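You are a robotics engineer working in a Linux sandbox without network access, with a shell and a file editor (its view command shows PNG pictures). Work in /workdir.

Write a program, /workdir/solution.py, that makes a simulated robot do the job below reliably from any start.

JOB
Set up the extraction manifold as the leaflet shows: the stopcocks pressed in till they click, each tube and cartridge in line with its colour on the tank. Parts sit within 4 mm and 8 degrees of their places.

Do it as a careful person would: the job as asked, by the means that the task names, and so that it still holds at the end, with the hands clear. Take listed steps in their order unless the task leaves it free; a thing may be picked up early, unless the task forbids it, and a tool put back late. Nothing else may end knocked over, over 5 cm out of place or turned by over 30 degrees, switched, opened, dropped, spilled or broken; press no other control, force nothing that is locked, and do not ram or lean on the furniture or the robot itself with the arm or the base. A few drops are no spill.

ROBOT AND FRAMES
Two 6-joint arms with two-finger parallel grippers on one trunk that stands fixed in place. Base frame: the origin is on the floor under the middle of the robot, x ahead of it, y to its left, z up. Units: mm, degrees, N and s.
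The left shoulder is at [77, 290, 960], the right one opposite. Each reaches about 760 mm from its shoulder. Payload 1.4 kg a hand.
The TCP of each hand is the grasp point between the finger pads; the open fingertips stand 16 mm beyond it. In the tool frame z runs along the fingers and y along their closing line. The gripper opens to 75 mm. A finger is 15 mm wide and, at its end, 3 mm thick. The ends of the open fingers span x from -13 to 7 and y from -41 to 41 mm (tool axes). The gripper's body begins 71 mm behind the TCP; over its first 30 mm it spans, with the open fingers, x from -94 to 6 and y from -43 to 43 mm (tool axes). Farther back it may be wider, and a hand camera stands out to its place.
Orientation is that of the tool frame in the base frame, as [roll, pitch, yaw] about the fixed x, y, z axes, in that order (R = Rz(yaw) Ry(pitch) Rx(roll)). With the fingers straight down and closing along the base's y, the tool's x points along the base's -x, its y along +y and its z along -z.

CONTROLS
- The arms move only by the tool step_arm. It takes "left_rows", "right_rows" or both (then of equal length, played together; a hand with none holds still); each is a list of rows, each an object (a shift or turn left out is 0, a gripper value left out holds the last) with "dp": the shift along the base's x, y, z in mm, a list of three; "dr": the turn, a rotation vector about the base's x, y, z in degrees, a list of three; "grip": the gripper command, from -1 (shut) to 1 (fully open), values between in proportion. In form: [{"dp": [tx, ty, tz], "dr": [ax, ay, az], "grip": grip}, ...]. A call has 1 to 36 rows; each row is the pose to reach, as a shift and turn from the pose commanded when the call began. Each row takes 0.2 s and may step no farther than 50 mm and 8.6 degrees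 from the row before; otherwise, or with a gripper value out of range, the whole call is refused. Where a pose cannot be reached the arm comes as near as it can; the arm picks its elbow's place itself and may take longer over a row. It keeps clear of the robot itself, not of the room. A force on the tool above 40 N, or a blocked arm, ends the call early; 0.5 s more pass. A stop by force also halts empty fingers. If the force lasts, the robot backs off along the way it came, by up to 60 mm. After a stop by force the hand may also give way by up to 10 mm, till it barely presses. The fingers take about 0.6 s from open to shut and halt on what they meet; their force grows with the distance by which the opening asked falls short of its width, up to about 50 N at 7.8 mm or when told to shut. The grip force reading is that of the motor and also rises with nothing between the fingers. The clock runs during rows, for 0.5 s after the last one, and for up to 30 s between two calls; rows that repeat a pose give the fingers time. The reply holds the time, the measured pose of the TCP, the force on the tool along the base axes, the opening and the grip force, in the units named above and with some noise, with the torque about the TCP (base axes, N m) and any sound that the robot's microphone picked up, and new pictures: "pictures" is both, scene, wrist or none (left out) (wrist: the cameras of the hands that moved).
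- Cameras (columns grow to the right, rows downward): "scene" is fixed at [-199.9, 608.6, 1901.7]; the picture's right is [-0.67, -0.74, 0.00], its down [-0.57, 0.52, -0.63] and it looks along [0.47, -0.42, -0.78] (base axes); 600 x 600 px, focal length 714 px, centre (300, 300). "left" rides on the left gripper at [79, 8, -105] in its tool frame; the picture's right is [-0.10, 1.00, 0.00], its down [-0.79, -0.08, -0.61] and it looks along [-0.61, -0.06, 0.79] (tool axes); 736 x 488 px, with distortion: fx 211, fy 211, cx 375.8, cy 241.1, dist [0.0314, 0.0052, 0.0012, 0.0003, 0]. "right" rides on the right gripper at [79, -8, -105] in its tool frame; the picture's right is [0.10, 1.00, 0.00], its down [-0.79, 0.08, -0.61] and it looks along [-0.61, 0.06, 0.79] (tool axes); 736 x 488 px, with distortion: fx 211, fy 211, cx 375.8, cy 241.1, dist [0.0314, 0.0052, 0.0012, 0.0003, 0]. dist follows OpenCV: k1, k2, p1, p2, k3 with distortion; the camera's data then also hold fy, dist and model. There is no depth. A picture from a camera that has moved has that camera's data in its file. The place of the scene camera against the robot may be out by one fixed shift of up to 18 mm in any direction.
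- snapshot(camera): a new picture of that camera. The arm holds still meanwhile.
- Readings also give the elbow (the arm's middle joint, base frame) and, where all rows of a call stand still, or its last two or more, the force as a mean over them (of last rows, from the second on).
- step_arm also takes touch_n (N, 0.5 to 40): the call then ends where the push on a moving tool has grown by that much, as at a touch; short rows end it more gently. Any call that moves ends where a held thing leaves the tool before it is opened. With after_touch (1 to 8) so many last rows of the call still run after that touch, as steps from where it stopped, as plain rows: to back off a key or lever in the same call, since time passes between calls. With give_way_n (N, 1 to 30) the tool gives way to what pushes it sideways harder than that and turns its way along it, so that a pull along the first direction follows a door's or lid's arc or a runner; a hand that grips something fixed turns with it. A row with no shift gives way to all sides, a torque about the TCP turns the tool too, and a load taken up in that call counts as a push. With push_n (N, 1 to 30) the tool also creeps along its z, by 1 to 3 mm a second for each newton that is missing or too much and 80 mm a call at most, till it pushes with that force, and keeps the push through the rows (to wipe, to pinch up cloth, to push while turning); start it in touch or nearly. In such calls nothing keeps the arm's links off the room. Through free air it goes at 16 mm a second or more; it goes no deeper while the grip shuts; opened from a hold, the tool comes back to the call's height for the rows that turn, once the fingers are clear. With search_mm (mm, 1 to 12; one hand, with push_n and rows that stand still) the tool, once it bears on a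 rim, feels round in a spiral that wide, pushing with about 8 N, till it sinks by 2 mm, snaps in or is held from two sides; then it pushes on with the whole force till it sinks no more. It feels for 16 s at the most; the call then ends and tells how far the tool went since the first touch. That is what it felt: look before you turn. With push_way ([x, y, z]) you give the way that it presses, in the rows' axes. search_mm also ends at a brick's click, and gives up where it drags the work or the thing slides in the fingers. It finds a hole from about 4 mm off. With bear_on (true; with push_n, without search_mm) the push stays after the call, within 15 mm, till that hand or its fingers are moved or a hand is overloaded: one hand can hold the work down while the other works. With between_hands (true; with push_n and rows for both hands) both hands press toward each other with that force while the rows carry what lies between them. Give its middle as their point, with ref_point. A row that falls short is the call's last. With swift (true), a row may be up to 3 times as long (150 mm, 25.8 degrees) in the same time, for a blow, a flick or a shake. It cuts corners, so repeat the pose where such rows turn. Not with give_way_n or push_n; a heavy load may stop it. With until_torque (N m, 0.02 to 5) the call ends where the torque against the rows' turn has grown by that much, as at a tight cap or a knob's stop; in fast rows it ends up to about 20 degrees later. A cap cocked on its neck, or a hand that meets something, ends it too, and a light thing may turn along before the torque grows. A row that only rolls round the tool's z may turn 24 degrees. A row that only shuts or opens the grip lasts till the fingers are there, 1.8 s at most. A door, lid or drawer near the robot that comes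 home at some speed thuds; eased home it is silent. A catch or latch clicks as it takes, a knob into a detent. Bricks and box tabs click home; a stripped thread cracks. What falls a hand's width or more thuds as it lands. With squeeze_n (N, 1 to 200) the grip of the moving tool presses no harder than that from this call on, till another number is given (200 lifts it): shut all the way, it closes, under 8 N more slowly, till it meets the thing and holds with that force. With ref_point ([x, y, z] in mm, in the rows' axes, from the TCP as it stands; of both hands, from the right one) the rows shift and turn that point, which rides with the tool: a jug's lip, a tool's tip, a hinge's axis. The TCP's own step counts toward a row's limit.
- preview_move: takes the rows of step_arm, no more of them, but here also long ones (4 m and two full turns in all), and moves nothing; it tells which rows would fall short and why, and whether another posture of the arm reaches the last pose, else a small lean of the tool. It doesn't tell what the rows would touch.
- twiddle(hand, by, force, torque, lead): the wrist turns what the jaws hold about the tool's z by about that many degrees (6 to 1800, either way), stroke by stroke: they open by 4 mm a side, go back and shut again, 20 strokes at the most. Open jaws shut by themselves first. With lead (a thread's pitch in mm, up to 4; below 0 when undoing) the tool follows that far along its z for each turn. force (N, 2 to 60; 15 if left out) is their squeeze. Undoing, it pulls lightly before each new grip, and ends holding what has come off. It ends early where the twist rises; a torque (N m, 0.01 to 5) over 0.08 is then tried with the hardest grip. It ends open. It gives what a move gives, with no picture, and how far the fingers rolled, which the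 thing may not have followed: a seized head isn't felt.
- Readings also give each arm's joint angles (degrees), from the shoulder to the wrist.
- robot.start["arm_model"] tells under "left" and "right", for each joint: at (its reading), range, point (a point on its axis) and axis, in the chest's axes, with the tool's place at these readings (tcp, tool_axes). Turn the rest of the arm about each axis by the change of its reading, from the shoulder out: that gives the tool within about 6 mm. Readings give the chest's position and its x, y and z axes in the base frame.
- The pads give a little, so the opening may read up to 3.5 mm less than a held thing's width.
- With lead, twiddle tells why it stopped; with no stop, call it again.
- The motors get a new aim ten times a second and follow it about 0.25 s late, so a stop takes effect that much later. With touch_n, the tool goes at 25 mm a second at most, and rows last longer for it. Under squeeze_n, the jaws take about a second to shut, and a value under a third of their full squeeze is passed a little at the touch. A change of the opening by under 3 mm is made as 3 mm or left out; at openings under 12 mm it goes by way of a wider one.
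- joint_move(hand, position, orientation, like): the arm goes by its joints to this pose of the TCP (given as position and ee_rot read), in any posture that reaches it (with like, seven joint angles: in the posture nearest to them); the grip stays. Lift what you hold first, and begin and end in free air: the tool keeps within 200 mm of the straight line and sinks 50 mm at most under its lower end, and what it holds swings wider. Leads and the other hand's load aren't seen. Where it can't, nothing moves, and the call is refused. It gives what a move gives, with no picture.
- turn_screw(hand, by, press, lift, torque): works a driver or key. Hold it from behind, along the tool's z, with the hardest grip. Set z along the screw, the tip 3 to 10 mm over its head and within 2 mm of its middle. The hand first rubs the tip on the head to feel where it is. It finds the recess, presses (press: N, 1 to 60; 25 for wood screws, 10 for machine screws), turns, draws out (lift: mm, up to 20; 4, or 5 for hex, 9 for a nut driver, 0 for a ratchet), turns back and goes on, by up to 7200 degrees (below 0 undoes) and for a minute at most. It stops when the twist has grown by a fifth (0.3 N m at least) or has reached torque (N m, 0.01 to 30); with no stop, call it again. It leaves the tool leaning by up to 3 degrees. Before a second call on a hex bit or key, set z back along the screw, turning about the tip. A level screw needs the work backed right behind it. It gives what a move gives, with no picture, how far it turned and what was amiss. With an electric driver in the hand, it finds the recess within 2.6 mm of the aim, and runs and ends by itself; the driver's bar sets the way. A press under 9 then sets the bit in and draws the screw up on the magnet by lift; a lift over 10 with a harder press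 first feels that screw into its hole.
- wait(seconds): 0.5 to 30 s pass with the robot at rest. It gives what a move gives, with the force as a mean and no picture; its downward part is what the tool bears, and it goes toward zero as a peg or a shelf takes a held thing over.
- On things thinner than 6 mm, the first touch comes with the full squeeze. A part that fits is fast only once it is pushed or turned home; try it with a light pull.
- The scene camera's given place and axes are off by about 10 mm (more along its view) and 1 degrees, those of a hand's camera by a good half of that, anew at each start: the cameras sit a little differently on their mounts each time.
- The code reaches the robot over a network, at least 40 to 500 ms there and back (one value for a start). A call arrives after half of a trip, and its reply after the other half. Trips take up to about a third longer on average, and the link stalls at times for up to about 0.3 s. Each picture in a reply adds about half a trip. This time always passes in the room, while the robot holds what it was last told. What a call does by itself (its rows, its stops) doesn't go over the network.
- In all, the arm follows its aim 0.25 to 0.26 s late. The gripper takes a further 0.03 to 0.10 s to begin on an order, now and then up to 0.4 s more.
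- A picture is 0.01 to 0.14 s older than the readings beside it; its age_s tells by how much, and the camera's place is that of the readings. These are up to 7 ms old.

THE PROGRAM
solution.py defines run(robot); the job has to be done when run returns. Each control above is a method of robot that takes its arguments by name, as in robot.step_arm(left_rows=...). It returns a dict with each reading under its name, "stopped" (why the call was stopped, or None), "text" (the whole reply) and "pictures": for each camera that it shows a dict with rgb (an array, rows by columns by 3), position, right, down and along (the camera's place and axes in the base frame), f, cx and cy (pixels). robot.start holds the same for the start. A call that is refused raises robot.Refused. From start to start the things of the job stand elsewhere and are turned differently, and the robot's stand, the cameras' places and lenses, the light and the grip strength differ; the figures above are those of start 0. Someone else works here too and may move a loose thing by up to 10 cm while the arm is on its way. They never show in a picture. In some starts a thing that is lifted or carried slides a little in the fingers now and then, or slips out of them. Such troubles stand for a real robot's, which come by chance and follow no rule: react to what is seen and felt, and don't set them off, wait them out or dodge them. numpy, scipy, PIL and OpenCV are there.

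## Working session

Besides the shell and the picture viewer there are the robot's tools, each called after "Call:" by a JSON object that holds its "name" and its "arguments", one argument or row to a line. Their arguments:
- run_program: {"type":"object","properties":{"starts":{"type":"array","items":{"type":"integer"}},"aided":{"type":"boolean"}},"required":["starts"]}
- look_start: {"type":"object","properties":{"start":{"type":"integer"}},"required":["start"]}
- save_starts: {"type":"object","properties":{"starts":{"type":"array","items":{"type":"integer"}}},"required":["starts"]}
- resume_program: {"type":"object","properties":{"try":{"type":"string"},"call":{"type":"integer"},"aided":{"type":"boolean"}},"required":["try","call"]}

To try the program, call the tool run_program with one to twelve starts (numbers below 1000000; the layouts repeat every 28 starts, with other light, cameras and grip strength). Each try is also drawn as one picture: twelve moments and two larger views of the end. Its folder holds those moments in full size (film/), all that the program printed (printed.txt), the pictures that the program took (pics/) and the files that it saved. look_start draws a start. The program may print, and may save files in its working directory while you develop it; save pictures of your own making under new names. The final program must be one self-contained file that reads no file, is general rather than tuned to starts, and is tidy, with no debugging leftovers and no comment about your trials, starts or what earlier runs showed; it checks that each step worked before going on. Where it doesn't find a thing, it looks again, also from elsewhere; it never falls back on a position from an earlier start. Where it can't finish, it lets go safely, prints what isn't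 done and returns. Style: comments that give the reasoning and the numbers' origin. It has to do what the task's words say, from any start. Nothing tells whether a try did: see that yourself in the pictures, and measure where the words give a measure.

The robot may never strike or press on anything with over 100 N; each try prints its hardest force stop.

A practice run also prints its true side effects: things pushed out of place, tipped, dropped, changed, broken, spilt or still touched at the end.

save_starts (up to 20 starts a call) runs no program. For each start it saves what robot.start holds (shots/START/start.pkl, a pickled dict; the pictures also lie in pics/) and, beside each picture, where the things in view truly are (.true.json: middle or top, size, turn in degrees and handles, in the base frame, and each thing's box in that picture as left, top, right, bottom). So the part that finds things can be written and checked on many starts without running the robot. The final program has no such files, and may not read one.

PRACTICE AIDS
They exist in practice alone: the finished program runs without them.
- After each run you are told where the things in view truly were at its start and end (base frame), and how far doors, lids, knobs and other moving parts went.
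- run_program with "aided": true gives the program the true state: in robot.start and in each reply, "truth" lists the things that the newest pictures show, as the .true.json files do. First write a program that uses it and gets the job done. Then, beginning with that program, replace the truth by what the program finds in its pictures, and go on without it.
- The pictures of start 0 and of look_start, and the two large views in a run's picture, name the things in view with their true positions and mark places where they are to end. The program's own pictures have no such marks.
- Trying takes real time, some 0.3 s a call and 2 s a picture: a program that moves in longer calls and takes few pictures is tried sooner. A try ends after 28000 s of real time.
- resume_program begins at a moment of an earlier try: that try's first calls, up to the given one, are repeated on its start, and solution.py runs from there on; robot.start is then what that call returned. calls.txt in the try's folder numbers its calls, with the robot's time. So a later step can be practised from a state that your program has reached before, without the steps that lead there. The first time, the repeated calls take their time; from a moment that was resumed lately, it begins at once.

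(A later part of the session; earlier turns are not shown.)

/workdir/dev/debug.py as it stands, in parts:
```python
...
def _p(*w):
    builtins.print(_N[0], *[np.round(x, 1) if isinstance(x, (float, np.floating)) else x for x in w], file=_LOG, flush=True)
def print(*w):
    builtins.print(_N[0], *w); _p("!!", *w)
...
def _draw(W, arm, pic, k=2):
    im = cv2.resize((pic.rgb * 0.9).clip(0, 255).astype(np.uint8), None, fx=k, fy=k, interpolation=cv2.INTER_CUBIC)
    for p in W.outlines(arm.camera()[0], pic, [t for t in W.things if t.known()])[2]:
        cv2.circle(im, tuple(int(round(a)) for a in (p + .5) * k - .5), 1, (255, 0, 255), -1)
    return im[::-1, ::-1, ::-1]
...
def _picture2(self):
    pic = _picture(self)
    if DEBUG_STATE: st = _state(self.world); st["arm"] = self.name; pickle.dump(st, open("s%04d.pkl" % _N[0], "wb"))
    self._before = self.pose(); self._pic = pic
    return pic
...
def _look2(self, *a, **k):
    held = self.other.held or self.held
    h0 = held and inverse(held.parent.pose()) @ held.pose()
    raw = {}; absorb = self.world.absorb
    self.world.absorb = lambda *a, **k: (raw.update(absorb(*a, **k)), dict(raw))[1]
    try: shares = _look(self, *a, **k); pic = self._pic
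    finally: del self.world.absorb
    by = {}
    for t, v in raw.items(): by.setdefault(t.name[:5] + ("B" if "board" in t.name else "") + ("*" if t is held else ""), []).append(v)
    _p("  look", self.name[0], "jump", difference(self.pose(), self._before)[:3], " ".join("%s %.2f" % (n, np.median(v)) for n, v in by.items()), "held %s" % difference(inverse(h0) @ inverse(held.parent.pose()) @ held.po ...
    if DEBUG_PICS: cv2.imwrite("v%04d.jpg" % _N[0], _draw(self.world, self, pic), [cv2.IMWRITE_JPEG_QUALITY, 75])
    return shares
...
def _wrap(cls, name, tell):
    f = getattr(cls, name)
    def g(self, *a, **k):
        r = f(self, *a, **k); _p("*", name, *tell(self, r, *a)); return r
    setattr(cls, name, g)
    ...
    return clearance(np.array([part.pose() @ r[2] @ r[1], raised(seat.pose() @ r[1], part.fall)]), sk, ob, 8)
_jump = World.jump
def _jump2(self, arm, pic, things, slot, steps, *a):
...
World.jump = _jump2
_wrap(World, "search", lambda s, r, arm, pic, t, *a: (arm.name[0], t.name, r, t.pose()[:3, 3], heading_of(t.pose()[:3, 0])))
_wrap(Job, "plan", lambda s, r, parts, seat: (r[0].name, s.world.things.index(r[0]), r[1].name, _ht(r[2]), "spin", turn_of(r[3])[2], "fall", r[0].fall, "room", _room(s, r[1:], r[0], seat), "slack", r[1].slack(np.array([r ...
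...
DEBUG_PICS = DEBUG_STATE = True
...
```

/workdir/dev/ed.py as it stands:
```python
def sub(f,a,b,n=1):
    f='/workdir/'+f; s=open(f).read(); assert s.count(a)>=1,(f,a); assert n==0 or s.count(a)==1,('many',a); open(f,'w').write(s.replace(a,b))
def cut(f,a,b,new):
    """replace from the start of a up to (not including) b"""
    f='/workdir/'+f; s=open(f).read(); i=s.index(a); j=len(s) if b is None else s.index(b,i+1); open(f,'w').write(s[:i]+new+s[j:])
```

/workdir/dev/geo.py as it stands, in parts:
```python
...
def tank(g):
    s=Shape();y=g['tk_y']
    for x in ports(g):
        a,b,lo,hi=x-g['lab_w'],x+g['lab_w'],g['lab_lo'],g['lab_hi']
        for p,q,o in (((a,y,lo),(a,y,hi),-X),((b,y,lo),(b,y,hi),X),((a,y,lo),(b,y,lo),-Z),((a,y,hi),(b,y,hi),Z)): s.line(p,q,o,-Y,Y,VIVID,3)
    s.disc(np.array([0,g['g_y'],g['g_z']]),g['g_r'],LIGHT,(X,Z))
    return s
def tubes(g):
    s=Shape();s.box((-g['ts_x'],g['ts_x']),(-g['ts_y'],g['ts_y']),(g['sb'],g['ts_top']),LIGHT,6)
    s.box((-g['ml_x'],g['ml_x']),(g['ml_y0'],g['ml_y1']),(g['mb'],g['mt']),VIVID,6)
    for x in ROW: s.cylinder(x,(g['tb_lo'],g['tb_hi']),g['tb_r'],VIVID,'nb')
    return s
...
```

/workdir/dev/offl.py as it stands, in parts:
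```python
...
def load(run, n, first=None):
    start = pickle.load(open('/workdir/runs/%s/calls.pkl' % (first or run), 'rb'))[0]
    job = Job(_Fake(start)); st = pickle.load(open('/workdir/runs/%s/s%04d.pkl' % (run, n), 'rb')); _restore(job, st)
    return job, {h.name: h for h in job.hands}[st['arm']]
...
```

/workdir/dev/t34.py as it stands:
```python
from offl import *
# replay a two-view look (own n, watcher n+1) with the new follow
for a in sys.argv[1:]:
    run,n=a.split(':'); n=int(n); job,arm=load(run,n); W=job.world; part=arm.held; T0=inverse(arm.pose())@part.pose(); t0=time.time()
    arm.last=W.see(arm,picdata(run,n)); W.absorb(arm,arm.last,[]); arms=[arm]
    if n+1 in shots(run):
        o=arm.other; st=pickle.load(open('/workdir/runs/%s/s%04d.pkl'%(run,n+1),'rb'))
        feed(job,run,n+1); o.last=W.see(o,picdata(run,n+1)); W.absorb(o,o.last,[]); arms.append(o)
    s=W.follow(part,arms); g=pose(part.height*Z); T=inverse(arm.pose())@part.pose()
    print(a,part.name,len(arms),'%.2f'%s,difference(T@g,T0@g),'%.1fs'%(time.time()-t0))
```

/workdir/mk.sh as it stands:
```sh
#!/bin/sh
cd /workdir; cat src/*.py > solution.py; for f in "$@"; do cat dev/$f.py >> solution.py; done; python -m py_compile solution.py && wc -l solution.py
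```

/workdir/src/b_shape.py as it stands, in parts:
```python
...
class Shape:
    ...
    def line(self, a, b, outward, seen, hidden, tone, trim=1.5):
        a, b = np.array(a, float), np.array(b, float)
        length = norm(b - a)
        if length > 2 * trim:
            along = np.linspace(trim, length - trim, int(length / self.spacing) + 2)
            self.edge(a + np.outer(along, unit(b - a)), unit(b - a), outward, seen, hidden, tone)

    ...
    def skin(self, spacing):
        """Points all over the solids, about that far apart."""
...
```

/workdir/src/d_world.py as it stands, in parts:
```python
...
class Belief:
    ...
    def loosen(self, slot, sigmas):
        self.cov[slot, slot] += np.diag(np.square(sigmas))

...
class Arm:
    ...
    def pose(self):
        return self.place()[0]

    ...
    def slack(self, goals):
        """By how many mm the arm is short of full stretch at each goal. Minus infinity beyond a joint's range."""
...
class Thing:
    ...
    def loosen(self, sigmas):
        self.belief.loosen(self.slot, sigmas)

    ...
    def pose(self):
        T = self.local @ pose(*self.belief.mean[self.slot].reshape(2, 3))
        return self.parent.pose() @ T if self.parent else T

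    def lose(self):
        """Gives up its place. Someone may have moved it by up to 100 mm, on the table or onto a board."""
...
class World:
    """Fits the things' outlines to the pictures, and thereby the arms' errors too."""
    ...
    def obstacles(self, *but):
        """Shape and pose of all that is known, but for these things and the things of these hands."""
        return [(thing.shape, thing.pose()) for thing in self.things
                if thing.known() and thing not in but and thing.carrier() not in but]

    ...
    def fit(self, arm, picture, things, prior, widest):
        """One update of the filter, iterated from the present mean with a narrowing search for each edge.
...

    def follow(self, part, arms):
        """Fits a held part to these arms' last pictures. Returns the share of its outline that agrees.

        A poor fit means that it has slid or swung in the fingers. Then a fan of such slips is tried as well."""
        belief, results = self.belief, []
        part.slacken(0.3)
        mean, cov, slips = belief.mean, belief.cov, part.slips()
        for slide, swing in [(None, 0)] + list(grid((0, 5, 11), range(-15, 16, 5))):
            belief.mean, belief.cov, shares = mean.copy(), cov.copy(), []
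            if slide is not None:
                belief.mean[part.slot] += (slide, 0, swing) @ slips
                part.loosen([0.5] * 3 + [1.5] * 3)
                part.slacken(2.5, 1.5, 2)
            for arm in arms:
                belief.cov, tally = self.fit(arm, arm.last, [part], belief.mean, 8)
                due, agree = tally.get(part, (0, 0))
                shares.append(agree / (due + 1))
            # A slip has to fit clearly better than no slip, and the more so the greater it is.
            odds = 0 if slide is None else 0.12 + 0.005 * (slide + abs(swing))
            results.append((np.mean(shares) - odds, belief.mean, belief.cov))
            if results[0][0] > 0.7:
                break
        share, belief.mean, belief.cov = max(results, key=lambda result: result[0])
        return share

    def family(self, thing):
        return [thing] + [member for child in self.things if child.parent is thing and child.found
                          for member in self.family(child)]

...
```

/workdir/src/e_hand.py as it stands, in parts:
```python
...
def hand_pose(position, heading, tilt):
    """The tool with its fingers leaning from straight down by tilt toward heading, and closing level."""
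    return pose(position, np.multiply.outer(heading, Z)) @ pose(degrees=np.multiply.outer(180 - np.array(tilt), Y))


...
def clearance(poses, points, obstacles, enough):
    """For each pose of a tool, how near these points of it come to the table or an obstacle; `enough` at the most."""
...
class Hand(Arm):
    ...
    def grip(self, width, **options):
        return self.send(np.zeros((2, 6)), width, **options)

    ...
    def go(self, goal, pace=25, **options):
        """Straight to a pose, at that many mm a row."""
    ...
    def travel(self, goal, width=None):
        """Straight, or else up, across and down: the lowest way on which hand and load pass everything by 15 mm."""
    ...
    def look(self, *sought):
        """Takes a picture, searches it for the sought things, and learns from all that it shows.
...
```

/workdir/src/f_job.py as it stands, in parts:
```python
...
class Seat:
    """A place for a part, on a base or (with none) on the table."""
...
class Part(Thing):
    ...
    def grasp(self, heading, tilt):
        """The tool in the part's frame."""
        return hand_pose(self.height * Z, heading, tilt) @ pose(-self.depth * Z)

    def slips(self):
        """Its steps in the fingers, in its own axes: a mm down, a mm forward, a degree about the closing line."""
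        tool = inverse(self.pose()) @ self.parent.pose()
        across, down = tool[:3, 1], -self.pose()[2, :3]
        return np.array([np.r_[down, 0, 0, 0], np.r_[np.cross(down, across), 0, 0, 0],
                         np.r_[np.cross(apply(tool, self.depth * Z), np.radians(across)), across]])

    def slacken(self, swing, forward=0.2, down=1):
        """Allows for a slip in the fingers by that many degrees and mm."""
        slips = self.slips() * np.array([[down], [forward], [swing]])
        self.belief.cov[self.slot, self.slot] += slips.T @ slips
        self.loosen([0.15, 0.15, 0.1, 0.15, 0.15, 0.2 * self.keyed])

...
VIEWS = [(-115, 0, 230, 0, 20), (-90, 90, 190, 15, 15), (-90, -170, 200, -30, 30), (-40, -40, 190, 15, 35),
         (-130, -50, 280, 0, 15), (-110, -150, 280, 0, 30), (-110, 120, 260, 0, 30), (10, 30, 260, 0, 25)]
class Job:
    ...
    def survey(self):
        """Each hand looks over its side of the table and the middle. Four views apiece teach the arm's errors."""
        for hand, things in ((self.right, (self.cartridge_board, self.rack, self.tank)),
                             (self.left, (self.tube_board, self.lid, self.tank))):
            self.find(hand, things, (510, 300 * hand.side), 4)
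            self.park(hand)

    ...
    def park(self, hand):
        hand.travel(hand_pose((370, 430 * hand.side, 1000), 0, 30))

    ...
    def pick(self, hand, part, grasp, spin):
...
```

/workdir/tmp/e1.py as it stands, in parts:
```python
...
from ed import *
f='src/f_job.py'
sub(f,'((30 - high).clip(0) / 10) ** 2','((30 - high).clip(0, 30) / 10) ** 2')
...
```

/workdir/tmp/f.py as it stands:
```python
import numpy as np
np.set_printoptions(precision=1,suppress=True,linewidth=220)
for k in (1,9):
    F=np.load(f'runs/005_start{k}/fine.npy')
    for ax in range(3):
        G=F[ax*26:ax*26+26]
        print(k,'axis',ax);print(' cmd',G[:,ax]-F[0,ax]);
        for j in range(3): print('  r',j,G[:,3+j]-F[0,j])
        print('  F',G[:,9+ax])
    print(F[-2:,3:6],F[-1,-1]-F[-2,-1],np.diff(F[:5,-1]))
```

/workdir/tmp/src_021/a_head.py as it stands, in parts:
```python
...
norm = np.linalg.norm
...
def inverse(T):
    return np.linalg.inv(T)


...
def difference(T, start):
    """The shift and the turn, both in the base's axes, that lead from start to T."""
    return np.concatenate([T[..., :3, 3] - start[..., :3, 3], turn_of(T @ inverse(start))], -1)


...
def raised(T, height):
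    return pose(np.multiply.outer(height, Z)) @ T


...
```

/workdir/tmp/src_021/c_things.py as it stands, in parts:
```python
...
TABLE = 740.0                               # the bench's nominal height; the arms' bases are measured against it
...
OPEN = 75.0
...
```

View /workdir/tmp/s0.png

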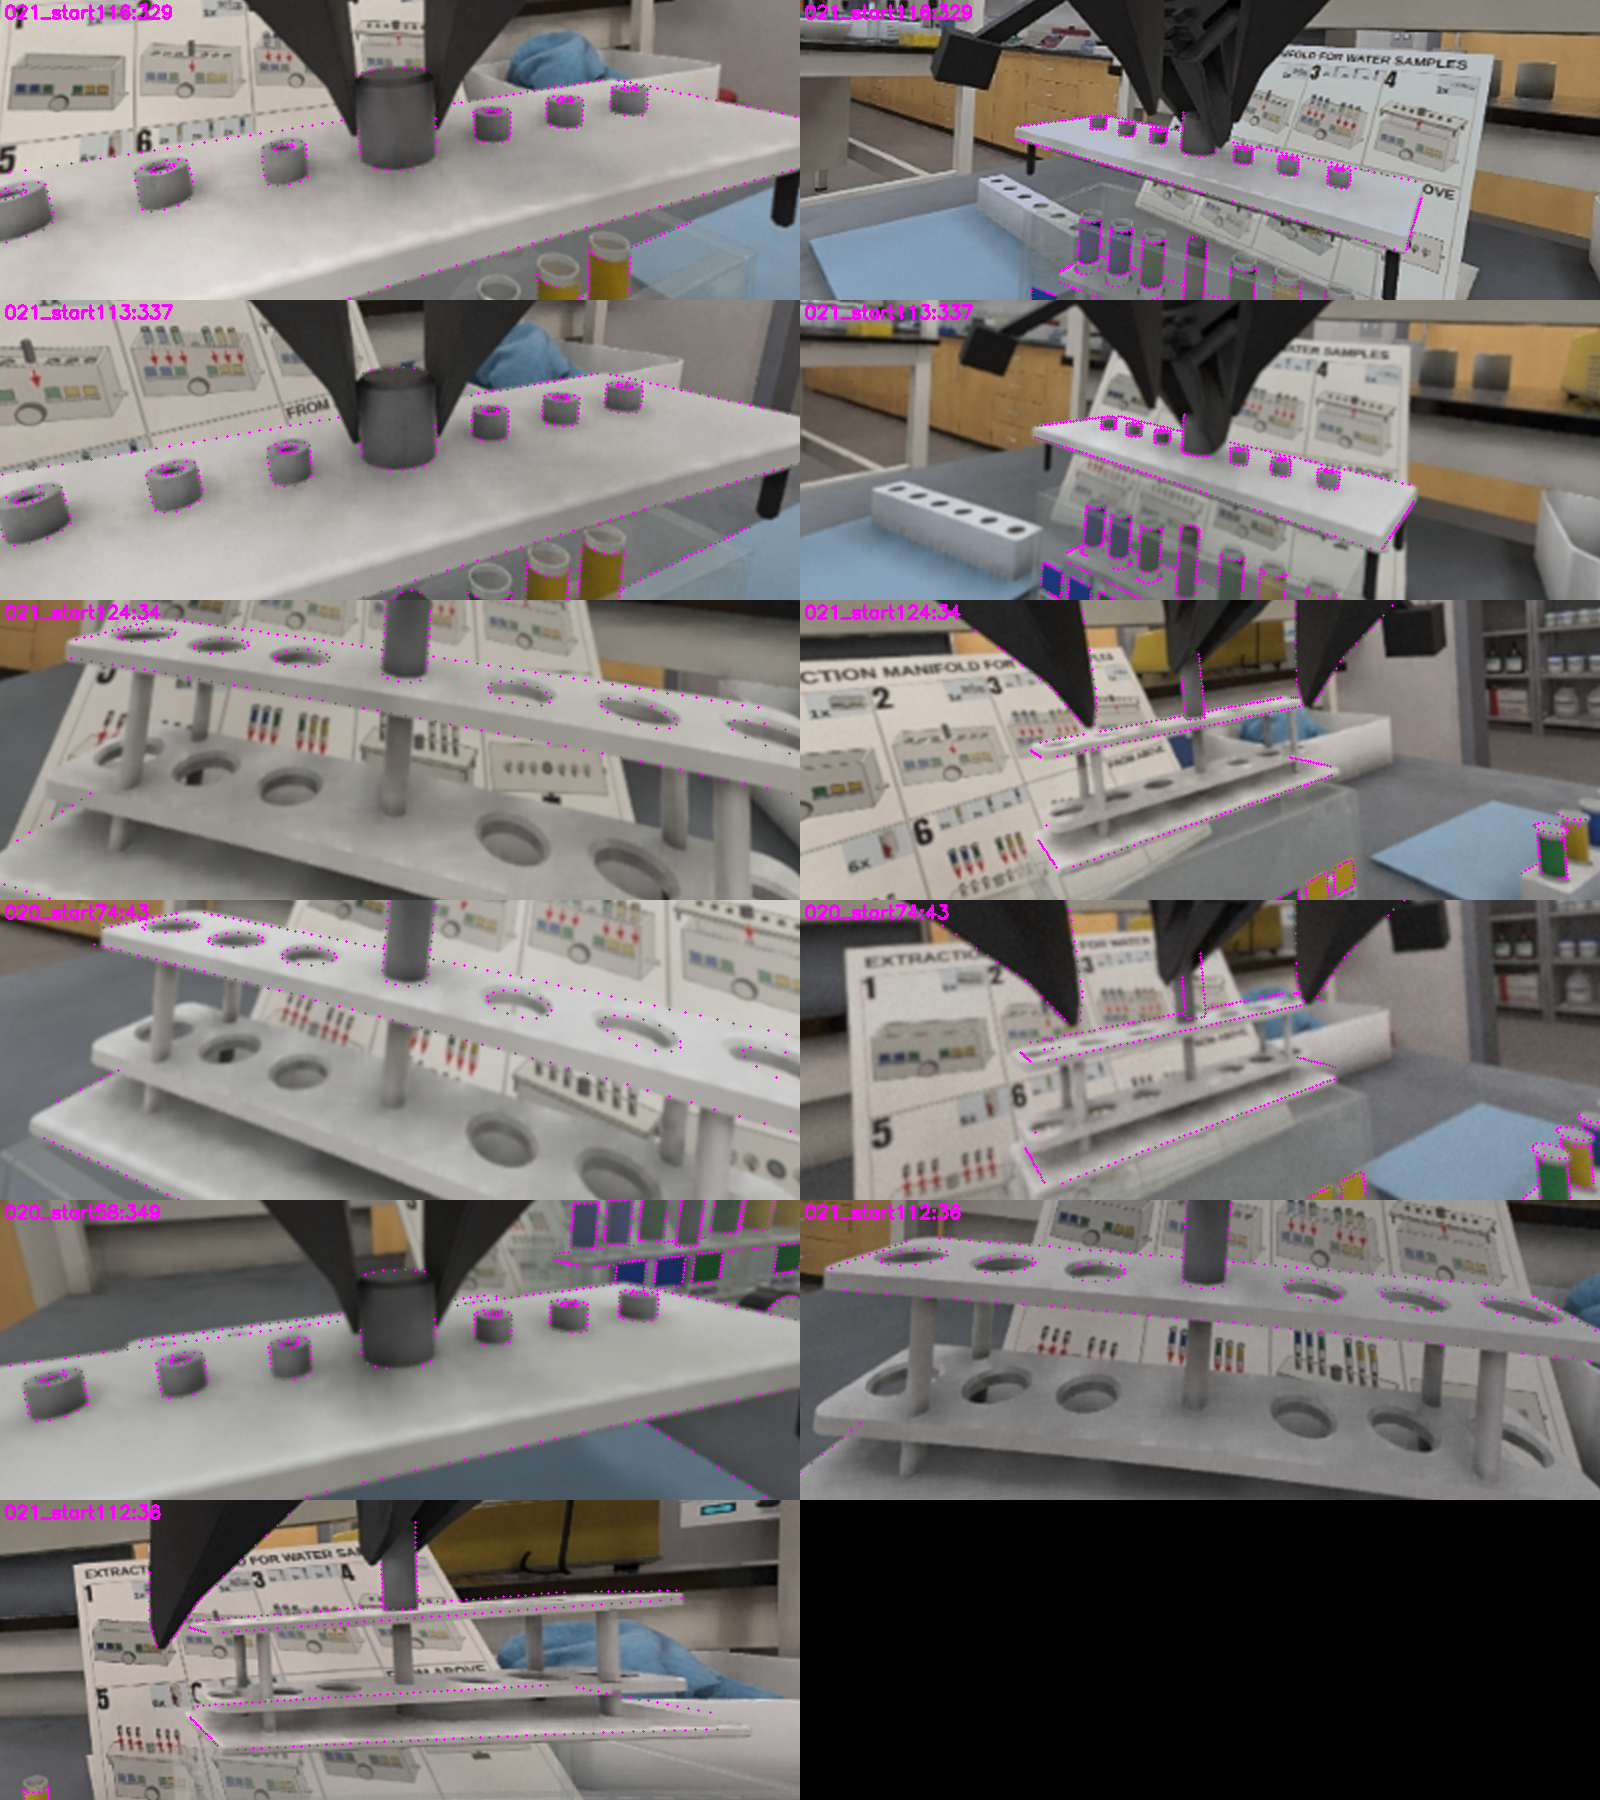

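```bash
cd /workdir/dev && export OMP_NUM_THREADS=1 OPENBLAS_NUM_THREADS=1 && python - <<'E'
from ed import *
cut('src/d_world.py','    def follow(self','    def family(self','''    def follow(self, part, arms):
        """Fits a held part to these arms' last pictures.

        A poor fit means that it has slid, or swung on touching something. Then a fan of such slips is tried as well."""
        belief, results = self.belief, []
        part.slacken(0.3)
        mean, cov, slips = belief.mean, belief.cov, part.slips()
        turns = [(swing, 0) for swing in range(-15, 16, 5)] + [(0, -4), (0, 4)] * part.keyed
        for slip in [None] + [(down, 0, *turn) for down in (0, 4, 9) for turn in turns]:
            belief.mean, belief.cov, counts = mean.copy(), cov.copy(), np.zeros(2)
            if slip:
                belief.mean[part.slot] += slip @ slips
                part.slacken(2.5, 1.5, 2)
                part.loosen([0.4, 0.4, 0.4, 1, 1, 2 * part.keyed])
            for arm in arms:
                belief.cov, tally = self.fit(arm, arm.last, [part], belief.mean, 8)
                counts += tally.get(part, (0, 0))
            due, agree = counts
            if not slip:
                usual = due + 10
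            # A slip has to fit clearly better than none, and the more so the greater it is.
            odds = 0.08 + 0.005 * np.abs(slip).sum() if slip else 0
            results.append(((agree - due / 2) / usual - odds, belief.mean, belief.cov))
            if not slip and agree > 0.7 * due:
                break
        _, belief.mean, belief.cov = max(results, key=lambda result: result[0])

''')
sub('src/f_job.py','''        """Its steps in the fingers, in its own axes: a mm down, a mm forward, a degree about the closing line."""''','''        """Its steps in the fingers, in its own axes: a mm down, a mm forward, a degree of swing, a degree of twist."""''')
sub('src/f_job.py','''np.radians(across)), across]])''','''np.radians(across)), across], np.r_[0, 0, 0, Z]])''')
sub('src/f_job.py','''np.array([[down], [forward], [swing]])''','''np.array([[down], [forward], [swing], [0.2 * self.keyed]])''')
sub('src/f_job.py','''        self.loosen([0.15, 0.15, 0.1, 0.15, 0.15, 0.2 * self.keyed])''','''        self.loosen([0.15, 0.15, 0.1, 0.15, 0.15, 0])''')
sub('dev/t34.py',"s=W.follow(part,arms)","W.follow(part,arms); s=0")
sub('dev/t34.py',"part=arm.held;","part=arm.held\n    if not part: n-=1; job,arm=load(run,n); W=job.world; part=arm.held\n    pass;")
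E
python t34.py 021_start116:329 021_start113:337 020_start58:349 020_start73:339 021_start124:34 020_start74:43 021_start112:36 021_start112:154 021_start115:387 021_start115:395 021_start122:636 020_start58:176 020_start83:165 020_start65:389 021_start120:680 021_start120:734 020_start62:628 2>&1 | cut -c1-120
```

```text
021_start116:329 lid 2 0.00 [ 2.14  0.35  1.07  2.53 -0.33  3.57] 5.0s
021_start113:337 lid 2 0.00 [ 0.41 -0.18  1.48  2.31  0.03  3.12] 5.0s
020_start58:349 lid 1 0.00 [ 3.08 -0.2   3.03 -0.1  -0.   -0.09] 3.1s
020_start73:339 lid 1 0.00 [ 2.22  0.28  2.89 -0.18  0.03 -0.16] 3.0s
021_start124:34 rack 2 0.00 [ 2.85  0.02  2.2   0.06  0.33 -0.21] 4.2s
020_start74:43 rack 2 0.00 [ 1.64 -0.48 -1.69 -3.6   0.54 -2.56] 4.2s
021_start112:36 rack 2 0.00 [-0.02  0.18  0.04 -0.01  0.06 -0.09] 4.9s
021_start112:154 tube 2 0.00 [-0.2   0.65  0.63  0.18  0.31 -0.15] 0.6s
021_start115:387 stopcock 2 0.00 [ 0.07 -0.34 -0.47  0.95 -0.56  1.4 ] 0.8s
021_start115:395 stopcock 2 0.00 [-1.74  0.18 -1.35 -0.24  3.51  0.34] 3.4s
021_start122:636 stopcock 2 0.00 [-0.02  0.13  0.28  0.06 -0.03  0.02] 0.9s
020_start58:176 tube 2 0.00 [ 0.45 -0.37 -0.82 -0.08 -0.59  0.07] 2.3s
020_start83:165 tube 2 0.00 [-0.16  0.49 -0.46  0.19 -0.05 -0.16] 2.4s
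020_start65:389 stopcock 2 0.00 [ 1.67  0.   -3.03  0.55 -4.39  1.  ] 3.3s
021_start120:680 cartridge 2 0.00 [-0.76  0.74  2.22  0.02  1.33 -0.04] 2.5s
021_start120:734 cartridge 2 0.00 [ 0.04  0.24 -0.12  0.08  0.78 -0.18] 0.5s
020_start62:628 stopcock 2 0.00 [-2.13 -0.21 -1.23 -0.38  0.43 -0.16] 0.9s
```

```bash
cd /workdir/dev && python - <<'E'
from ed import *
cut('dev/debug.py','_jump = World.jump','_wrap(World, "search"','''_follow = World.follow
def _follow2(self, part, arms):
    g = pose(part.height * Z); T0 = inverse(part.parent.pose()) @ part.pose() @ g; n = []; fit = self.fit
    self.fit = lambda *a: (n.append(fit(*a)), n[-1])[1]
    try: _follow(self, part, arms)
    finally: del self.fit
    d = difference(inverse(part.parent.pose()) @ part.pose() @ g, T0)
    _p("  JUMP held" if norm(d[:3]) > 2 or norm(d[3:]) > 2.5 else "  follow", part.name, [tuple(int(v) for v in t.get(part, (0, 0))) for _, t in n[:len(arms)]], d)
    if DEBUG_PICS:
        for arm in arms: cv2.imwrite("v%04d.jpg" % arm._n, _draw(self, arm, arm.last), [cv2.IMWRITE_JPEG_QUALITY, 75])
World.follow = _follow2
''')
sub('dev/debug.py','self._before = self.pose(); self._pic = pic','self._before = self.pose(); self._pic = pic; self._n = _N[0]')
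sub('dev/debug.py',''', "held %s" % difference(inverse(h0) @ inverse(held.parent.pose()) @ held.pose(), np.eye(4)) if held else "")''',')')
E
cat > ex10.py <<'E'


def _run(robot):
    job = Job(robot); job.survey()
    rng = np.random.default_rng(int(abs(job.tank.pose()[1, 3]) * 1000))
    for part, hand in ((job.stopcocks[0], job.right), (job.cartridges[rng.integers(6)], job.right), (job.tubes[rng.integers(6)], job.left)):
        try:
            part.seat = Seat(job.lid, np.eye(4), 10); job.park(hand.other)
            job.pick(hand, part, part.grasp(90 - 20 * hand.side, 45), np.eye(4))
            hand.go(raised(hand.pose(), 45), 6); job.look([hand])
            hand.go(raised(hand.pose(), 100))
            way = (job.tank.pose() - part.pose())[:3, 3] * (1, 1, 0)
            hand.go(pose(way * rng.uniform(0, 1) * max(0.05, 1 - 150 / norm(way))) @ hand.pose())
            spot = part.pose()[:2, 3]; hand.held = None; hand.grip(40); robot.wait(seconds=3); part.lose()
            _p("* dropped", part.name, job.world.things.index(part), spot)
            robot.snapshot(camera="scene")
            for x, y, z, heading, tilt in VIEWS[:4] + [(-60, 0, 150, 0, 10), (-20, -80, 150, -20, 20)]:
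                view = hand_pose((spot[0] + x, spot[1] + hand.side * y, TABLE + z), hand.side * heading, tilt)[None]
                if hand.slack(view)[0] > hand.SLACK and clearance(view, hand.skin(OPEN), job.world.obstacles(hand), 25)[0] >= 25:
                    hand.travel(view[0], OPEN); hand.look()
        except Setback as s: print("Setback", s)
E
cd .. && ./mk.sh debug ex10
```

```text
1645 solution.py
```

Call:
{"name": "run_program", "arguments": {
  "starts": [0,1,2,3,4,5,6,7],
  "aided": true
}}

```text
start 0: the program ran to its end; ended at 85 s after 36 calls; force stops 0; side effects: none; picture: runs/022_start0/film.png
truly, at the start (base frame, mm): manifold tank middle [533.0, 38.0, 802.0], turned -81.0 degrees; manifold rack middle [570.0, -256.0, 803.0], turned -84.0 degrees; manifold lid middle [428.0, 374.0, 780.0], turned -95.0 degrees; collection tube middle [548.0, 304.0, 798.0], turned -95.0 degrees; collection tube middle [557.0, 424.0, 798.0], turned -95.0 degrees; collection tube middle [560.0, 464.0, 798.0], turned -95.0 degrees; collection tube middle [551.0, 344.0, 798.0], turned -95.0 degrees; collection tube middle [544.0, 264.0, 798.0], turned -95.0 degrees; collection tube middle [554.0, 384.0, 798.0], turned -95.0 degrees; extraction cartridge middle [459.0, -247.0, 785.0], turned -84.0 degrees; extraction cartridge middle [471.0, -367.0, 785.0], turned -84.0 degrees; extraction cartridge middle [463.0, -287.0, 785.0], turned -84.0 degrees; extraction cartridge middle [450.0, -168.0, 785.0], turned -84.0 degrees; extraction cartridge middle [454.0, -208.0, 785.0], turned -84.0 degrees; extraction cartridge middle [467.0, -327.0, 785.0], turned -84.0 degrees; stopcock middle [382.0, -175.0, 768.0], turned -84.0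 degrees
truly, at the end (base frame, mm): manifold tank middle [533.0, 38.0, 802.0], turned -81.0 degrees; manifold rack middle [570.0, -256.0, 803.0], turned -84.0 degrees; manifold lid middle [428.0, 374.0, 780.0], turned -95.0 degrees; collection tube middle [548.0, 304.0, 798.0], turned -95.0 degrees; collection tube middle [557.0, 424.0, 798.0], turned -95.0 degrees; collection tube middle [560.0, 464.0, 798.0], turned -95.0 degrees; collection tube middle [551.0, 344.0, 798.0], turned -95.0 degrees; collection tube middle [544.0, 264.0, 798.0], turned -95.0 degrees; collection tube middle [554.0, 384.0, 798.0], turned -95.0 degrees; extraction cartridge middle [459.0, -247.0, 785.0], turned -84.0 degrees; extraction cartridge middle [471.0, -367.0, 785.0], turned -84.0 degrees; extraction cartridge middle [463.0, -287.0, 785.0], turned -84.0 degrees; extraction cartridge middle [450.0, -168.0, 785.0], turned -84.0 degrees; extraction cartridge middle [454.0, -208.0, 785.0], turned -84.0 degrees; extraction cartridge middle [467.0, -327.0, 785.0], turned -84.0 degrees; stopcock middle [379.0, -11.0, 756.0], turned -63.0 degrees
["dr"]), {a: b for a, b in k.items() if "rows" not in a} or "", "->", rep[h + "_position"], "F", rep[h + "_force"], "w", rep[h + "_width"], rep[h + "_finger_force"], ("EXTRA", extra) if extra else "")
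                                                                                                                                                       ~~~^^^^^^^^^^^^^^^^^
KeyError: 'right_position'

real 110

start 1: the program ran to its end; ended at 79 s after 36 calls; force stops 1, the hardest at 40 N; side effects: none; picture: runs/022_start1/film.png
truly, at the start (base frame, mm): manifold tank middle [529.0, 29.0, 802.0], turned -89.0 degrees; manifold rack middle [554.0, -263.0, 803.0], turned -88.0 degrees; manifold lid middle [416.0, 339.0, 780.0], turned -83.0 degrees; collection tube middle [547.0, 295.0, 798.0], turned -83.0 degrees; collection tube middle [532.0, 414.0, 798.0], turned -83.0 degrees; collection tube middle [527.0, 454.0, 798.0], turned -83.0 degrees; collection tube middle [542.0, 335.0, 798.0], turned -83.0 degrees; collection tube middle [552.0, 255.0, 798.0], turned -83.0 degrees; collection tube middle [537.0, 374.0, 798.0], turned -83.0 degrees; extraction cartridge middle [444.0, -246.0, 785.0], turned -88.0 degrees; extraction cartridge middle [447.0, -366.0, 785.0], turned -88.0 degrees; extraction cartridge middle [445.0, -286.0, 785.0], turned -88.0 degrees; extraction cartridge middle [442.0, -166.0, 785.0], turned -88.0 degrees; extraction cartridge middle [443.0, -206.0, 785.0], turned -88.0 degrees; extraction cartridge middle [446.0, -326.0, 785.0], turned -88.0 degrees; stopcock middle [373.0, -168.0, 768.0], turned -88.0 degrees
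truly, at the end (base frame, mm): manifold tank middle [529.0, 29.0, 802.0], turned -89.0 degrees; manifold rack middle [554.0, -263.0, 803.0], turned -88.0 degrees; manifold lid middle [416.0, 339.0, 780.0], turned -83.0 degrees; collection tube middle [547.0, 295.0, 798.0], turned -83.0 degrees; collection tube middle [532.0, 414.0, 798.0], turned -83.0 degrees; collection tube middle [527.0, 454.0, 798.0], turned -83.0 degrees; collection tube middle [542.0, 335.0, 798.0], turned -83.0 degrees; collection tube middle [552.0, 255.0, 798.0], turned -83.0 degrees; collection tube middle [537.0, 374.0, 798.0], turned -83.0 degrees; extraction cartridge middle [444.0, -246.0, 785.0], turned -88.0 degrees; extraction cartridge middle [447.0, -366.0, 785.0], turned -88.0 degrees; extraction cartridge middle [445.0, -286.0, 785.0], turned -88.0 degrees; extraction cartridge middle [442.0, -166.0, 785.0], turned -88.0 degrees; extraction cartridge middle [443.0, -206.0, 785.0], turned -88.0 degrees; extraction cartridge middle [446.0, -326.0, 785.0], turned -88.0 degrees; stopcock middle [357.0, -80.0, 745.0], turned 53.0 degrees
["dr"]), {a: b for a, b in k.items() if "rows" not in a} or "", "->", rep[h + "_position"], "F", rep[h + "_force"], "w", rep[h + "_width"], rep[h + "_finger_force"], ("EXTRA", extra) if extra else "")
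                                                                                                                                                       ~~~^^^^^^^^^^^^^^^^^
KeyError: 'right_position'

real 104

start 2: the program ran to its end; ended at 98 s after 39 calls; force stops 0; side effects: none; picture: runs/022_start2/film.png
truly, at the start (base frame, mm): manifold tank middle [549.0, 67.0, 802.0], turned -92.0 degrees; manifold rack middle [551.0, -272.0, 803.0], turned -94.0 degrees; manifold lid middle [433.0, 365.0, 780.0], turned -91.0 degrees; collection tube middle [557.0, 303.0, 798.0], turned -91.0 degrees; collection tube middle [559.0, 423.0, 798.0], turned -91.0 degrees; collection tube middle [559.0, 463.0, 798.0], turned -91.0 degrees; collection tube middle [558.0, 343.0, 798.0], turned -91.0 degrees; collection tube middle [557.0, 263.0, 798.0], turned -91.0 degrees; collection tube middle [558.0, 383.0, 798.0], turned -91.0 degrees; extraction cartridge middle [443.0, -244.0, 785.0], turned -94.0 degrees; extraction cartridge middle [435.0, -364.0, 785.0], turned -94.0 degrees; extraction cartridge middle [440.0, -284.0, 785.0], turned -94.0 degrees; extraction cartridge middle [448.0, -164.0, 785.0], turned -94.0 degrees; extraction cartridge middle [446.0, -204.0, 785.0], turned -94.0 degrees; extraction cartridge middle [437.0, -324.0, 785.0], turned -94.0 degrees; stopcock middle [380.0, -159.0, 768.0], turned -94.0 degrees
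truly, at the end (base frame, mm): manifold tank middle [549.0, 67.0, 802.0], turned -92.0 degrees; manifold rack middle [551.0, -272.0, 803.0], turned -94.0 degrees; manifold lid middle [433.0, 365.0, 780.0], turned -91.0 degrees; collection tube middle [557.0, 303.0, 798.0], turned -91.0 degrees; collection tube middle [559.0, 423.0, 798.0], turned -91.0 degrees; collection tube middle [559.0, 463.0, 798.0], turned -91.0 degrees; collection tube middle [558.0, 343.0, 798.0], turned -91.0 degrees; collection tube middle [557.0, 263.0, 798.0], turned -91.0 degrees; collection tube middle [558.0, 383.0, 798.0], turned -91.0 degrees; extraction cartridge middle [443.0, -244.0, 785.0], turned -94.0 degrees; extraction cartridge middle [435.0, -364.0, 785.0], turned -94.0 degrees; extraction cartridge middle [440.0, -284.0, 785.0], turned -94.0 degrees; extraction cartridge middle [448.0, -164.0, 785.0], turned -94.0 degrees; extraction cartridge middle [446.0, -204.0, 785.0], turned -94.0 degrees; extraction cartridge middle [437.0, -324.0, 785.0], turned -94.0 degrees; stopcock middle [451.0, -87.0, 745.0], turned 117.0 degrees
["dr"]), {a: b for a, b in k.items() if "rows" not in a} or "", "->", rep[h + "_position"], "F", rep[h + "_force"], "w", rep[h + "_width"], rep[h + "_finger_force"], ("EXTRA", extra) if extra else "")
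                                                                                                                                                       ~~~^^^^^^^^^^^^^^^^^
KeyError: 'right_position'

real 123

start 3: the program ran to its end; ended at 74 s after 36 calls; force stops 0; side effects: none; picture: runs/022_start3/film.png
truly, at the start (base frame, mm): manifold tank middle [535.0, 50.0, 802.0], turned -96.0 degrees; manifold rack middle [550.0, -246.0, 803.0], turned -91.0 degrees; manifold lid middle [409.0, 365.0, 780.0], turned -89.0 degrees; collection tube middle [535.0, 307.0, 798.0], turned -89.0 degrees; collection tube middle [533.0, 427.0, 798.0], turned -89.0 degrees; collection tube middle [533.0, 467.0, 798.0], turned -89.0 degrees; collection tube middle [535.0, 347.0, 798.0], turned -89.0 degrees; collection tube middle [536.0, 267.0, 798.0], turned -89.0 degrees; collection tube middle [534.0, 387.0, 798.0], turned -89.0 degrees; extraction cartridge middle [440.0, -225.0, 785.0], turned -91.0 degrees; extraction cartridge middle [439.0, -345.0, 785.0], turned -91.0 degrees; extraction cartridge middle [440.0, -265.0, 785.0], turned -91.0 degrees; extraction cartridge middle [441.0, -145.0, 785.0], turned -91.0 degrees; extraction cartridge middle [441.0, -185.0, 785.0], turned -91.0 degrees; extraction cartridge middle [440.0, -305.0, 785.0], turned -91.0 degrees; stopcock middle [372.0, -144.0, 768.0], turned -91.0 degrees
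truly, at the end (base frame, mm): manifold tank middle [535.0, 50.0, 802.0], turned -96.0 degrees; manifold rack middle [550.0, -246.0, 803.0], turned -91.0 degrees; manifold lid middle [409.0, 365.0, 780.0], turned -89.0 degrees; collection tube middle [535.0, 307.0, 798.0], turned -89.0 degrees; collection tube middle [533.0, 427.0, 798.0], turned -89.0 degrees; collection tube middle [533.0, 467.0, 798.0], turned -89.0 degrees; collection tube middle [535.0, 347.0, 798.0], turned -89.0 degrees; collection tube middle [536.0, 267.0, 798.0], turned -89.0 degrees; collection tube middle [534.0, 387.0, 798.0], turned -89.0 degrees; extraction cartridge middle [440.0, -225.0, 785.0], turned -91.0 degrees; extraction cartridge middle [439.0, -345.0, 785.0], turned -91.0 degrees; extraction cartridge middle [440.0, -265.0, 785.0], turned -91.0 degrees; extraction cartridge middle [441.0, -145.0, 785.0], turned -91.0 degrees; extraction cartridge middle [441.0, -185.0, 785.0], turned -91.0 degrees; extraction cartridge middle [440.0, -305.0, 785.0], turned -91.0 degrees; stopcock middle [371.0, -87.0, 745.0], turned -147.0 degrees
["dr"]), {a: b for a, b in k.items() if "rows" not in a} or "", "->", rep[h + "_position"], "F", rep[h + "_force"], "w", rep[h + "_width"], rep[h + "_finger_force"], ("EXTRA", extra) if extra else "")
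                                                                                                                                                       ~~~^^^^^^^^^^^^^^^^^
KeyError: 'right_position'

real 111

start 4: the program ran to its end; ended at 75 s after 35 calls; force stops 0; side effects: none; picture: runs/022_start4/film.png
truly, at the start (base frame, mm): manifold tank middle [505.0, 6.0, 802.0], turned -81.0 degrees; manifold rack middle [615.0, -305.0, 803.0], turned -82.0 degrees; manifold lid middle [467.0, 332.0, 780.0], turned -96.0 degrees; collection tube middle [585.0, 259.0, 798.0], turned -96.0 degrees; collection tube middle [598.0, 378.0, 798.0], turned -96.0 degrees; collection tube middle [602.0, 418.0, 798.0], turned -96.0 degrees; collection tube middle [589.0, 299.0, 798.0], turned -96.0 degrees; collection tube middle [581.0, 219.0, 798.0], turned -96.0 degrees; collection tube middle [593.0, 338.0, 798.0], turned -96.0 degrees; extraction cartridge middle [504.0, -300.0, 785.0], turned -82.0 degrees; extraction cartridge middle [520.0, -419.0, 785.0], turned -82.0 degrees; extraction cartridge middle [509.0, -340.0, 785.0], turned -82.0 degrees; extraction cartridge middle [493.0, -221.0, 785.0], turned -82.0 degrees; extraction cartridge middle [498.0, -261.0, 785.0], turned -82.0 degrees; extraction cartridge middle [515.0, -380.0, 785.0], turned -82.0 degrees; stopcock middle [424.0, -231.0, 768.0], turned -82.0 degrees
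truly, at the end (base frame, mm): manifold tank middle [505.0, 6.0, 802.0], turned -81.0 degrees; manifold rack middle [615.0, -305.0, 803.0], turned -82.0 degrees; manifold lid middle [467.0, 332.0, 780.0], turned -96.0 degrees; collection tube middle [585.0, 259.0, 798.0], turned -96.0 degrees; collection tube middle [598.0, 378.0, 798.0], turned -96.0 degrees; collection tube middle [602.0, 418.0, 798.0], turned -96.0 degrees; collection tube middle [589.0, 299.0, 798.0], turned -96.0 degrees; collection tube middle [581.0, 219.0, 798.0], turned -96.0 degrees; collection tube middle [593.0, 338.0, 798.0], turned -96.0 degrees; extraction cartridge middle [504.0, -300.0, 785.0], turned -82.0 degrees; extraction cartridge middle [520.0, -419.0, 785.0], turned -82.0 degrees; extraction cartridge middle [509.0, -340.0, 785.0], turned -82.0 degrees; extraction cartridge middle [492.0, -221.0, 785.0], turned -82.0 degrees; extraction cartridge middle [498.0, -261.0, 785.0], turned -82.0 degrees; extraction cartridge middle [515.0, -380.0, 785.0], turned -82.0 degrees; stopcock middle [429.0, -148.0, 745.0], turned -139.0 degrees
["dr"]), {a: b for a, b in k.items() if "rows" not in a} or "", "->", rep[h + "_position"], "F", rep[h + "_force"], "w", rep[h + "_width"], rep[h + "_finger_force"], ("EXTRA", extra) if extra else "")
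                                                                                                                                                       ~~~^^^^^^^^^^^^^^^^^
KeyError: 'right_position'

real 103

start 5: the program ran to its end; ended at 87 s after 35 calls; force stops 0; side effects: none; picture: runs/022_start5/film.png
truly, at the start (base frame, mm): manifold tank middle [513.0, 28.0, 802.0], turned -77.0 degrees; manifold rack middle [566.0, -269.0, 803.0], turned -95.0 degrees; manifold lid middle [421.0, 387.0, 780.0], turned -99.0 degrees; collection tube middle [536.0, 309.0, 798.0], turned -99.0 degrees; collection tube middle [554.0, 427.0, 798.0], turned -99.0 degrees; collection tube middle [560.0, 467.0, 798.0], turned -99.0 degrees; collection tube middle [542.0, 348.0, 798.0], turned -99.0 degrees; collection tube middle [530.0, 269.0, 798.0], turned -99.0 degrees; collection tube middle [548.0, 388.0, 798.0], turned -99.0 degrees; extraction cartridge middle [458.0, -239.0, 785.0], turned -95.0 degrees; extraction cartridge middle [447.0, -359.0, 785.0], turned -95.0 degrees; extraction cartridge middle [455.0, -279.0, 785.0], turned -95.0 degrees; extraction cartridge middle [466.0, -159.0, 785.0], turned -95.0 degrees; extraction cartridge middle [462.0, -199.0, 785.0], turned -95.0 degrees; extraction cartridge middle [451.0, -319.0, 785.0], turned -95.0 degrees; stopcock middle [397.0, -153.0, 768.0], turned -95.0 degrees
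truly, at the end (base frame, mm): manifold tank middle [513.0, 28.0, 802.0], turned -77.0 degrees; manifold rack middle [566.0, -269.0, 803.0], turned -95.0 degrees; manifold lid middle [421.0, 387.0, 780.0], turned -99.0 degrees; collection tube middle [536.0, 309.0, 798.0], turned -99.0 degrees; collection tube middle [554.0, 427.0, 798.0], turned -99.0 degrees; collection tube middle [560.0, 467.0, 798.0], turned -99.0 degrees; collection tube middle [542.0, 348.0, 798.0], turned -99.0 degrees; collection tube middle [530.0, 269.0, 798.0], turned -99.0 degrees; collection tube middle [548.0, 388.0, 798.0], turned -99.0 degrees; extraction cartridge middle [458.0, -239.0, 785.0], turned -95.0 degrees; extraction cartridge middle [447.0, -359.0, 785.0], turned -95.0 degrees; extraction cartridge middle [455.0, -279.0, 785.0], turned -95.0 degrees; extraction cartridge middle [466.0, -159.0, 785.0], turned -95.0 degrees; extraction cartridge middle [462.0, -199.0, 785.0], turned -95.0 degrees; extraction cartridge middle [451.0, -319.0, 785.0], turned -95.0 degrees; stopcock middle [392.0, -63.0, 745.0], turned -82.0 degrees
["dr"]), {a: b for a, b in k.items() if "rows" not in a} or "", "->", rep[h + "_position"], "F", rep[h + "_force"], "w", rep[h + "_width"], rep[h + "_finger_force"], ("EXTRA", extra) if extra else "")
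                                                                                                                                                       ~~~^^^^^^^^^^^^^^^^^
KeyError: 'right_position'

real 110

start 6: the program ran to its end; ended at 78 s after 35 calls; force stops 0; side effects: none; picture: runs/022_start6/film.png
truly, at the start (base frame, mm): manifold tank middle [557.0, 50.0, 802.0], turned -94.0 degrees; manifold rack middle [574.0, -281.0, 803.0], turned -91.0 degrees; manifold lid middle [414.0, 354.0, 780.0], turned -88.0 degrees; collection tube middle [540.0, 297.0, 798.0], turned -88.0 degrees; collection tube middle [537.0, 417.0, 798.0], turned -88.0 degrees; collection tube middle [536.0, 457.0, 798.0], turned -88.0 degrees; collection tube middle [539.0, 337.0, 798.0], turned -88.0 degrees; collection tube middle [542.0, 257.0, 798.0], turned -88.0 degrees; collection tube middle [538.0, 377.0, 798.0], turned -88.0 degrees; extraction cartridge middle [465.0, -259.0, 785.0], turned -91.0 degrees; extraction cartridge middle [462.0, -379.0, 785.0], turned -91.0 degrees; extraction cartridge middle [464.0, -299.0, 785.0], turned -91.0 degrees; extraction cartridge middle [467.0, -179.0, 785.0], turned -91.0 degrees; extraction cartridge middle [466.0, -219.0, 785.0], turned -91.0 degrees; extraction cartridge middle [463.0, -339.0, 785.0], turned -91.0 degrees; stopcock middle [398.0, -177.0, 768.0], turned -91.0 degrees
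truly, at the end (base frame, mm): manifold tank middle [557.0, 50.0, 802.0], turned -94.0 degrees; manifold rack middle [574.0, -281.0, 803.0], turned -91.0 degrees; manifold lid middle [414.0, 354.0, 780.0], turned -88.0 degrees; collection tube middle [540.0, 297.0, 798.0], turned -88.0 degrees; collection tube middle [537.0, 417.0, 798.0], turned -88.0 degrees; collection tube middle [536.0, 457.0, 798.0], turned -88.0 degrees; collection tube middle [539.0, 337.0, 798.0], turned -88.0 degrees; collection tube middle [542.0, 257.0, 798.0], turned -88.0 degrees; collection tube middle [538.0, 377.0, 798.0], turned -88.0 degrees; extraction cartridge middle [465.0, -259.0, 785.0], turned -91.0 degrees; extraction cartridge middle [462.0, -379.0, 785.0], turned -91.0 degrees; extraction cartridge middle [464.0, -299.0, 785.0], turned -91.0 degrees; extraction cartridge middle [467.0, -179.0, 785.0], turned -91.0 degrees; extraction cartridge middle [466.0, -219.0, 785.0], turned -91.0 degrees; extraction cartridge middle [463.0, -339.0, 785.0], turned -91.0 degrees; stopcock middle [413.0, -144.0, 749.0], turned 106.0 degrees
["dr"]), {a: b for a, b in k.items() if "rows" not in a} or "", "->", rep[h + "_position"], "F", rep[h + "_force"], "w", rep[h + "_width"], rep[h + "_finger_force"], ("EXTRA", extra) if extra else "")
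                                                                                                                                                       ~~~^^^^^^^^^^^^^^^^^
KeyError: 'right_position'

real 114

start 7: the program ran to its end; ended at 85 s after 36 calls; force stops 0; side effects: none; picture: runs/022_start7/film.png
truly, at the start (base frame, mm): manifold tank middle [541.0, 49.0, 802.0], turned -84.0 degrees; manifold rack middle [562.0, -284.0, 803.0], turned -91.0 degrees; manifold lid middle [404.0, 364.0, 780.0], turned -90.0 degrees; collection tube middle [529.0, 304.0, 798.0], turned -90.0 degrees; collection tube middle [529.0, 424.0, 798.0], turned -90.0 degrees; collection tube middle [529.0, 464.0, 798.0], turned -90.0 degrees; collection tube middle [529.0, 344.0, 798.0], turned -90.0 degrees; collection tube middle [530.0, 264.0, 798.0], turned -90.0 degrees; collection tube middle [529.0, 384.0, 798.0], turned -90.0 degrees; extraction cartridge middle [453.0, -262.0, 785.0], turned -91.0 degrees; extraction cartridge middle [450.0, -382.0, 785.0], turned -91.0 degrees; extraction cartridge middle [452.0, -302.0, 785.0], turned -91.0 degrees; extraction cartridge middle [455.0, -182.0, 785.0], turned -91.0 degrees; extraction cartridge middle [454.0, -222.0, 785.0], turned -91.0 degrees; extraction cartridge middle [451.0, -342.0, 785.0], turned -91.0 degrees; stopcock middle [386.0, -180.0, 768.0], turned -91.0 degrees
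truly, at the end (base frame, mm): manifold tank middle [541.0, 49.0, 802.0], turned -84.0 degrees; manifold rack middle [562.0, -284.0, 803.0], turned -91.0 degrees; manifold lid middle [404.0, 364.0, 780.0], turned -90.0 degrees; collection tube middle [529.0, 304.0, 798.0], turned -90.0 degrees; collection tube middle [529.0, 424.0, 798.0], turned -90.0 degrees; collection tube middle [529.0, 464.0, 798.0], turned -90.0 degrees; collection tube middle [529.0, 344.0, 798.0], turned -90.0 degrees; collection tube middle [530.0, 264.0, 798.0], turned -90.0 degrees; collection tube middle [529.0, 384.0, 798.0], turned -90.0 degrees; extraction cartridge middle [453.0, -262.0, 785.0], turned -91.0 degrees; extraction cartridge middle [450.0, -382.0, 785.0], turned -91.0 degrees; extraction cartridge middle [452.0, -302.0, 785.0], turned -91.0 degrees; extraction cartridge middle [455.0, -182.0, 785.0], turned -91.0 degrees; extraction cartridge middle [454.0, -222.0, 785.0], turned -91.0 degrees; extraction cartridge middle [451.0, -342.0, 785.0], turned -91.0 degrees; stopcock middle [387.0, -121.0, 745.0], turned -176.0 degrees
["dr"]), {a: b for a, b in k.items() if "rows" not in a} or "", "->", rep[h + "_position"], "F", rep[h + "_force"], "w", rep[h + "_width"], rep[h + "_finger_force"], ("EXTRA", extra) if extra else "")
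                                                                                                                                                       ~~~^^^^^^^^^^^^^^^^^
KeyError: 'right_position'

real 113
```

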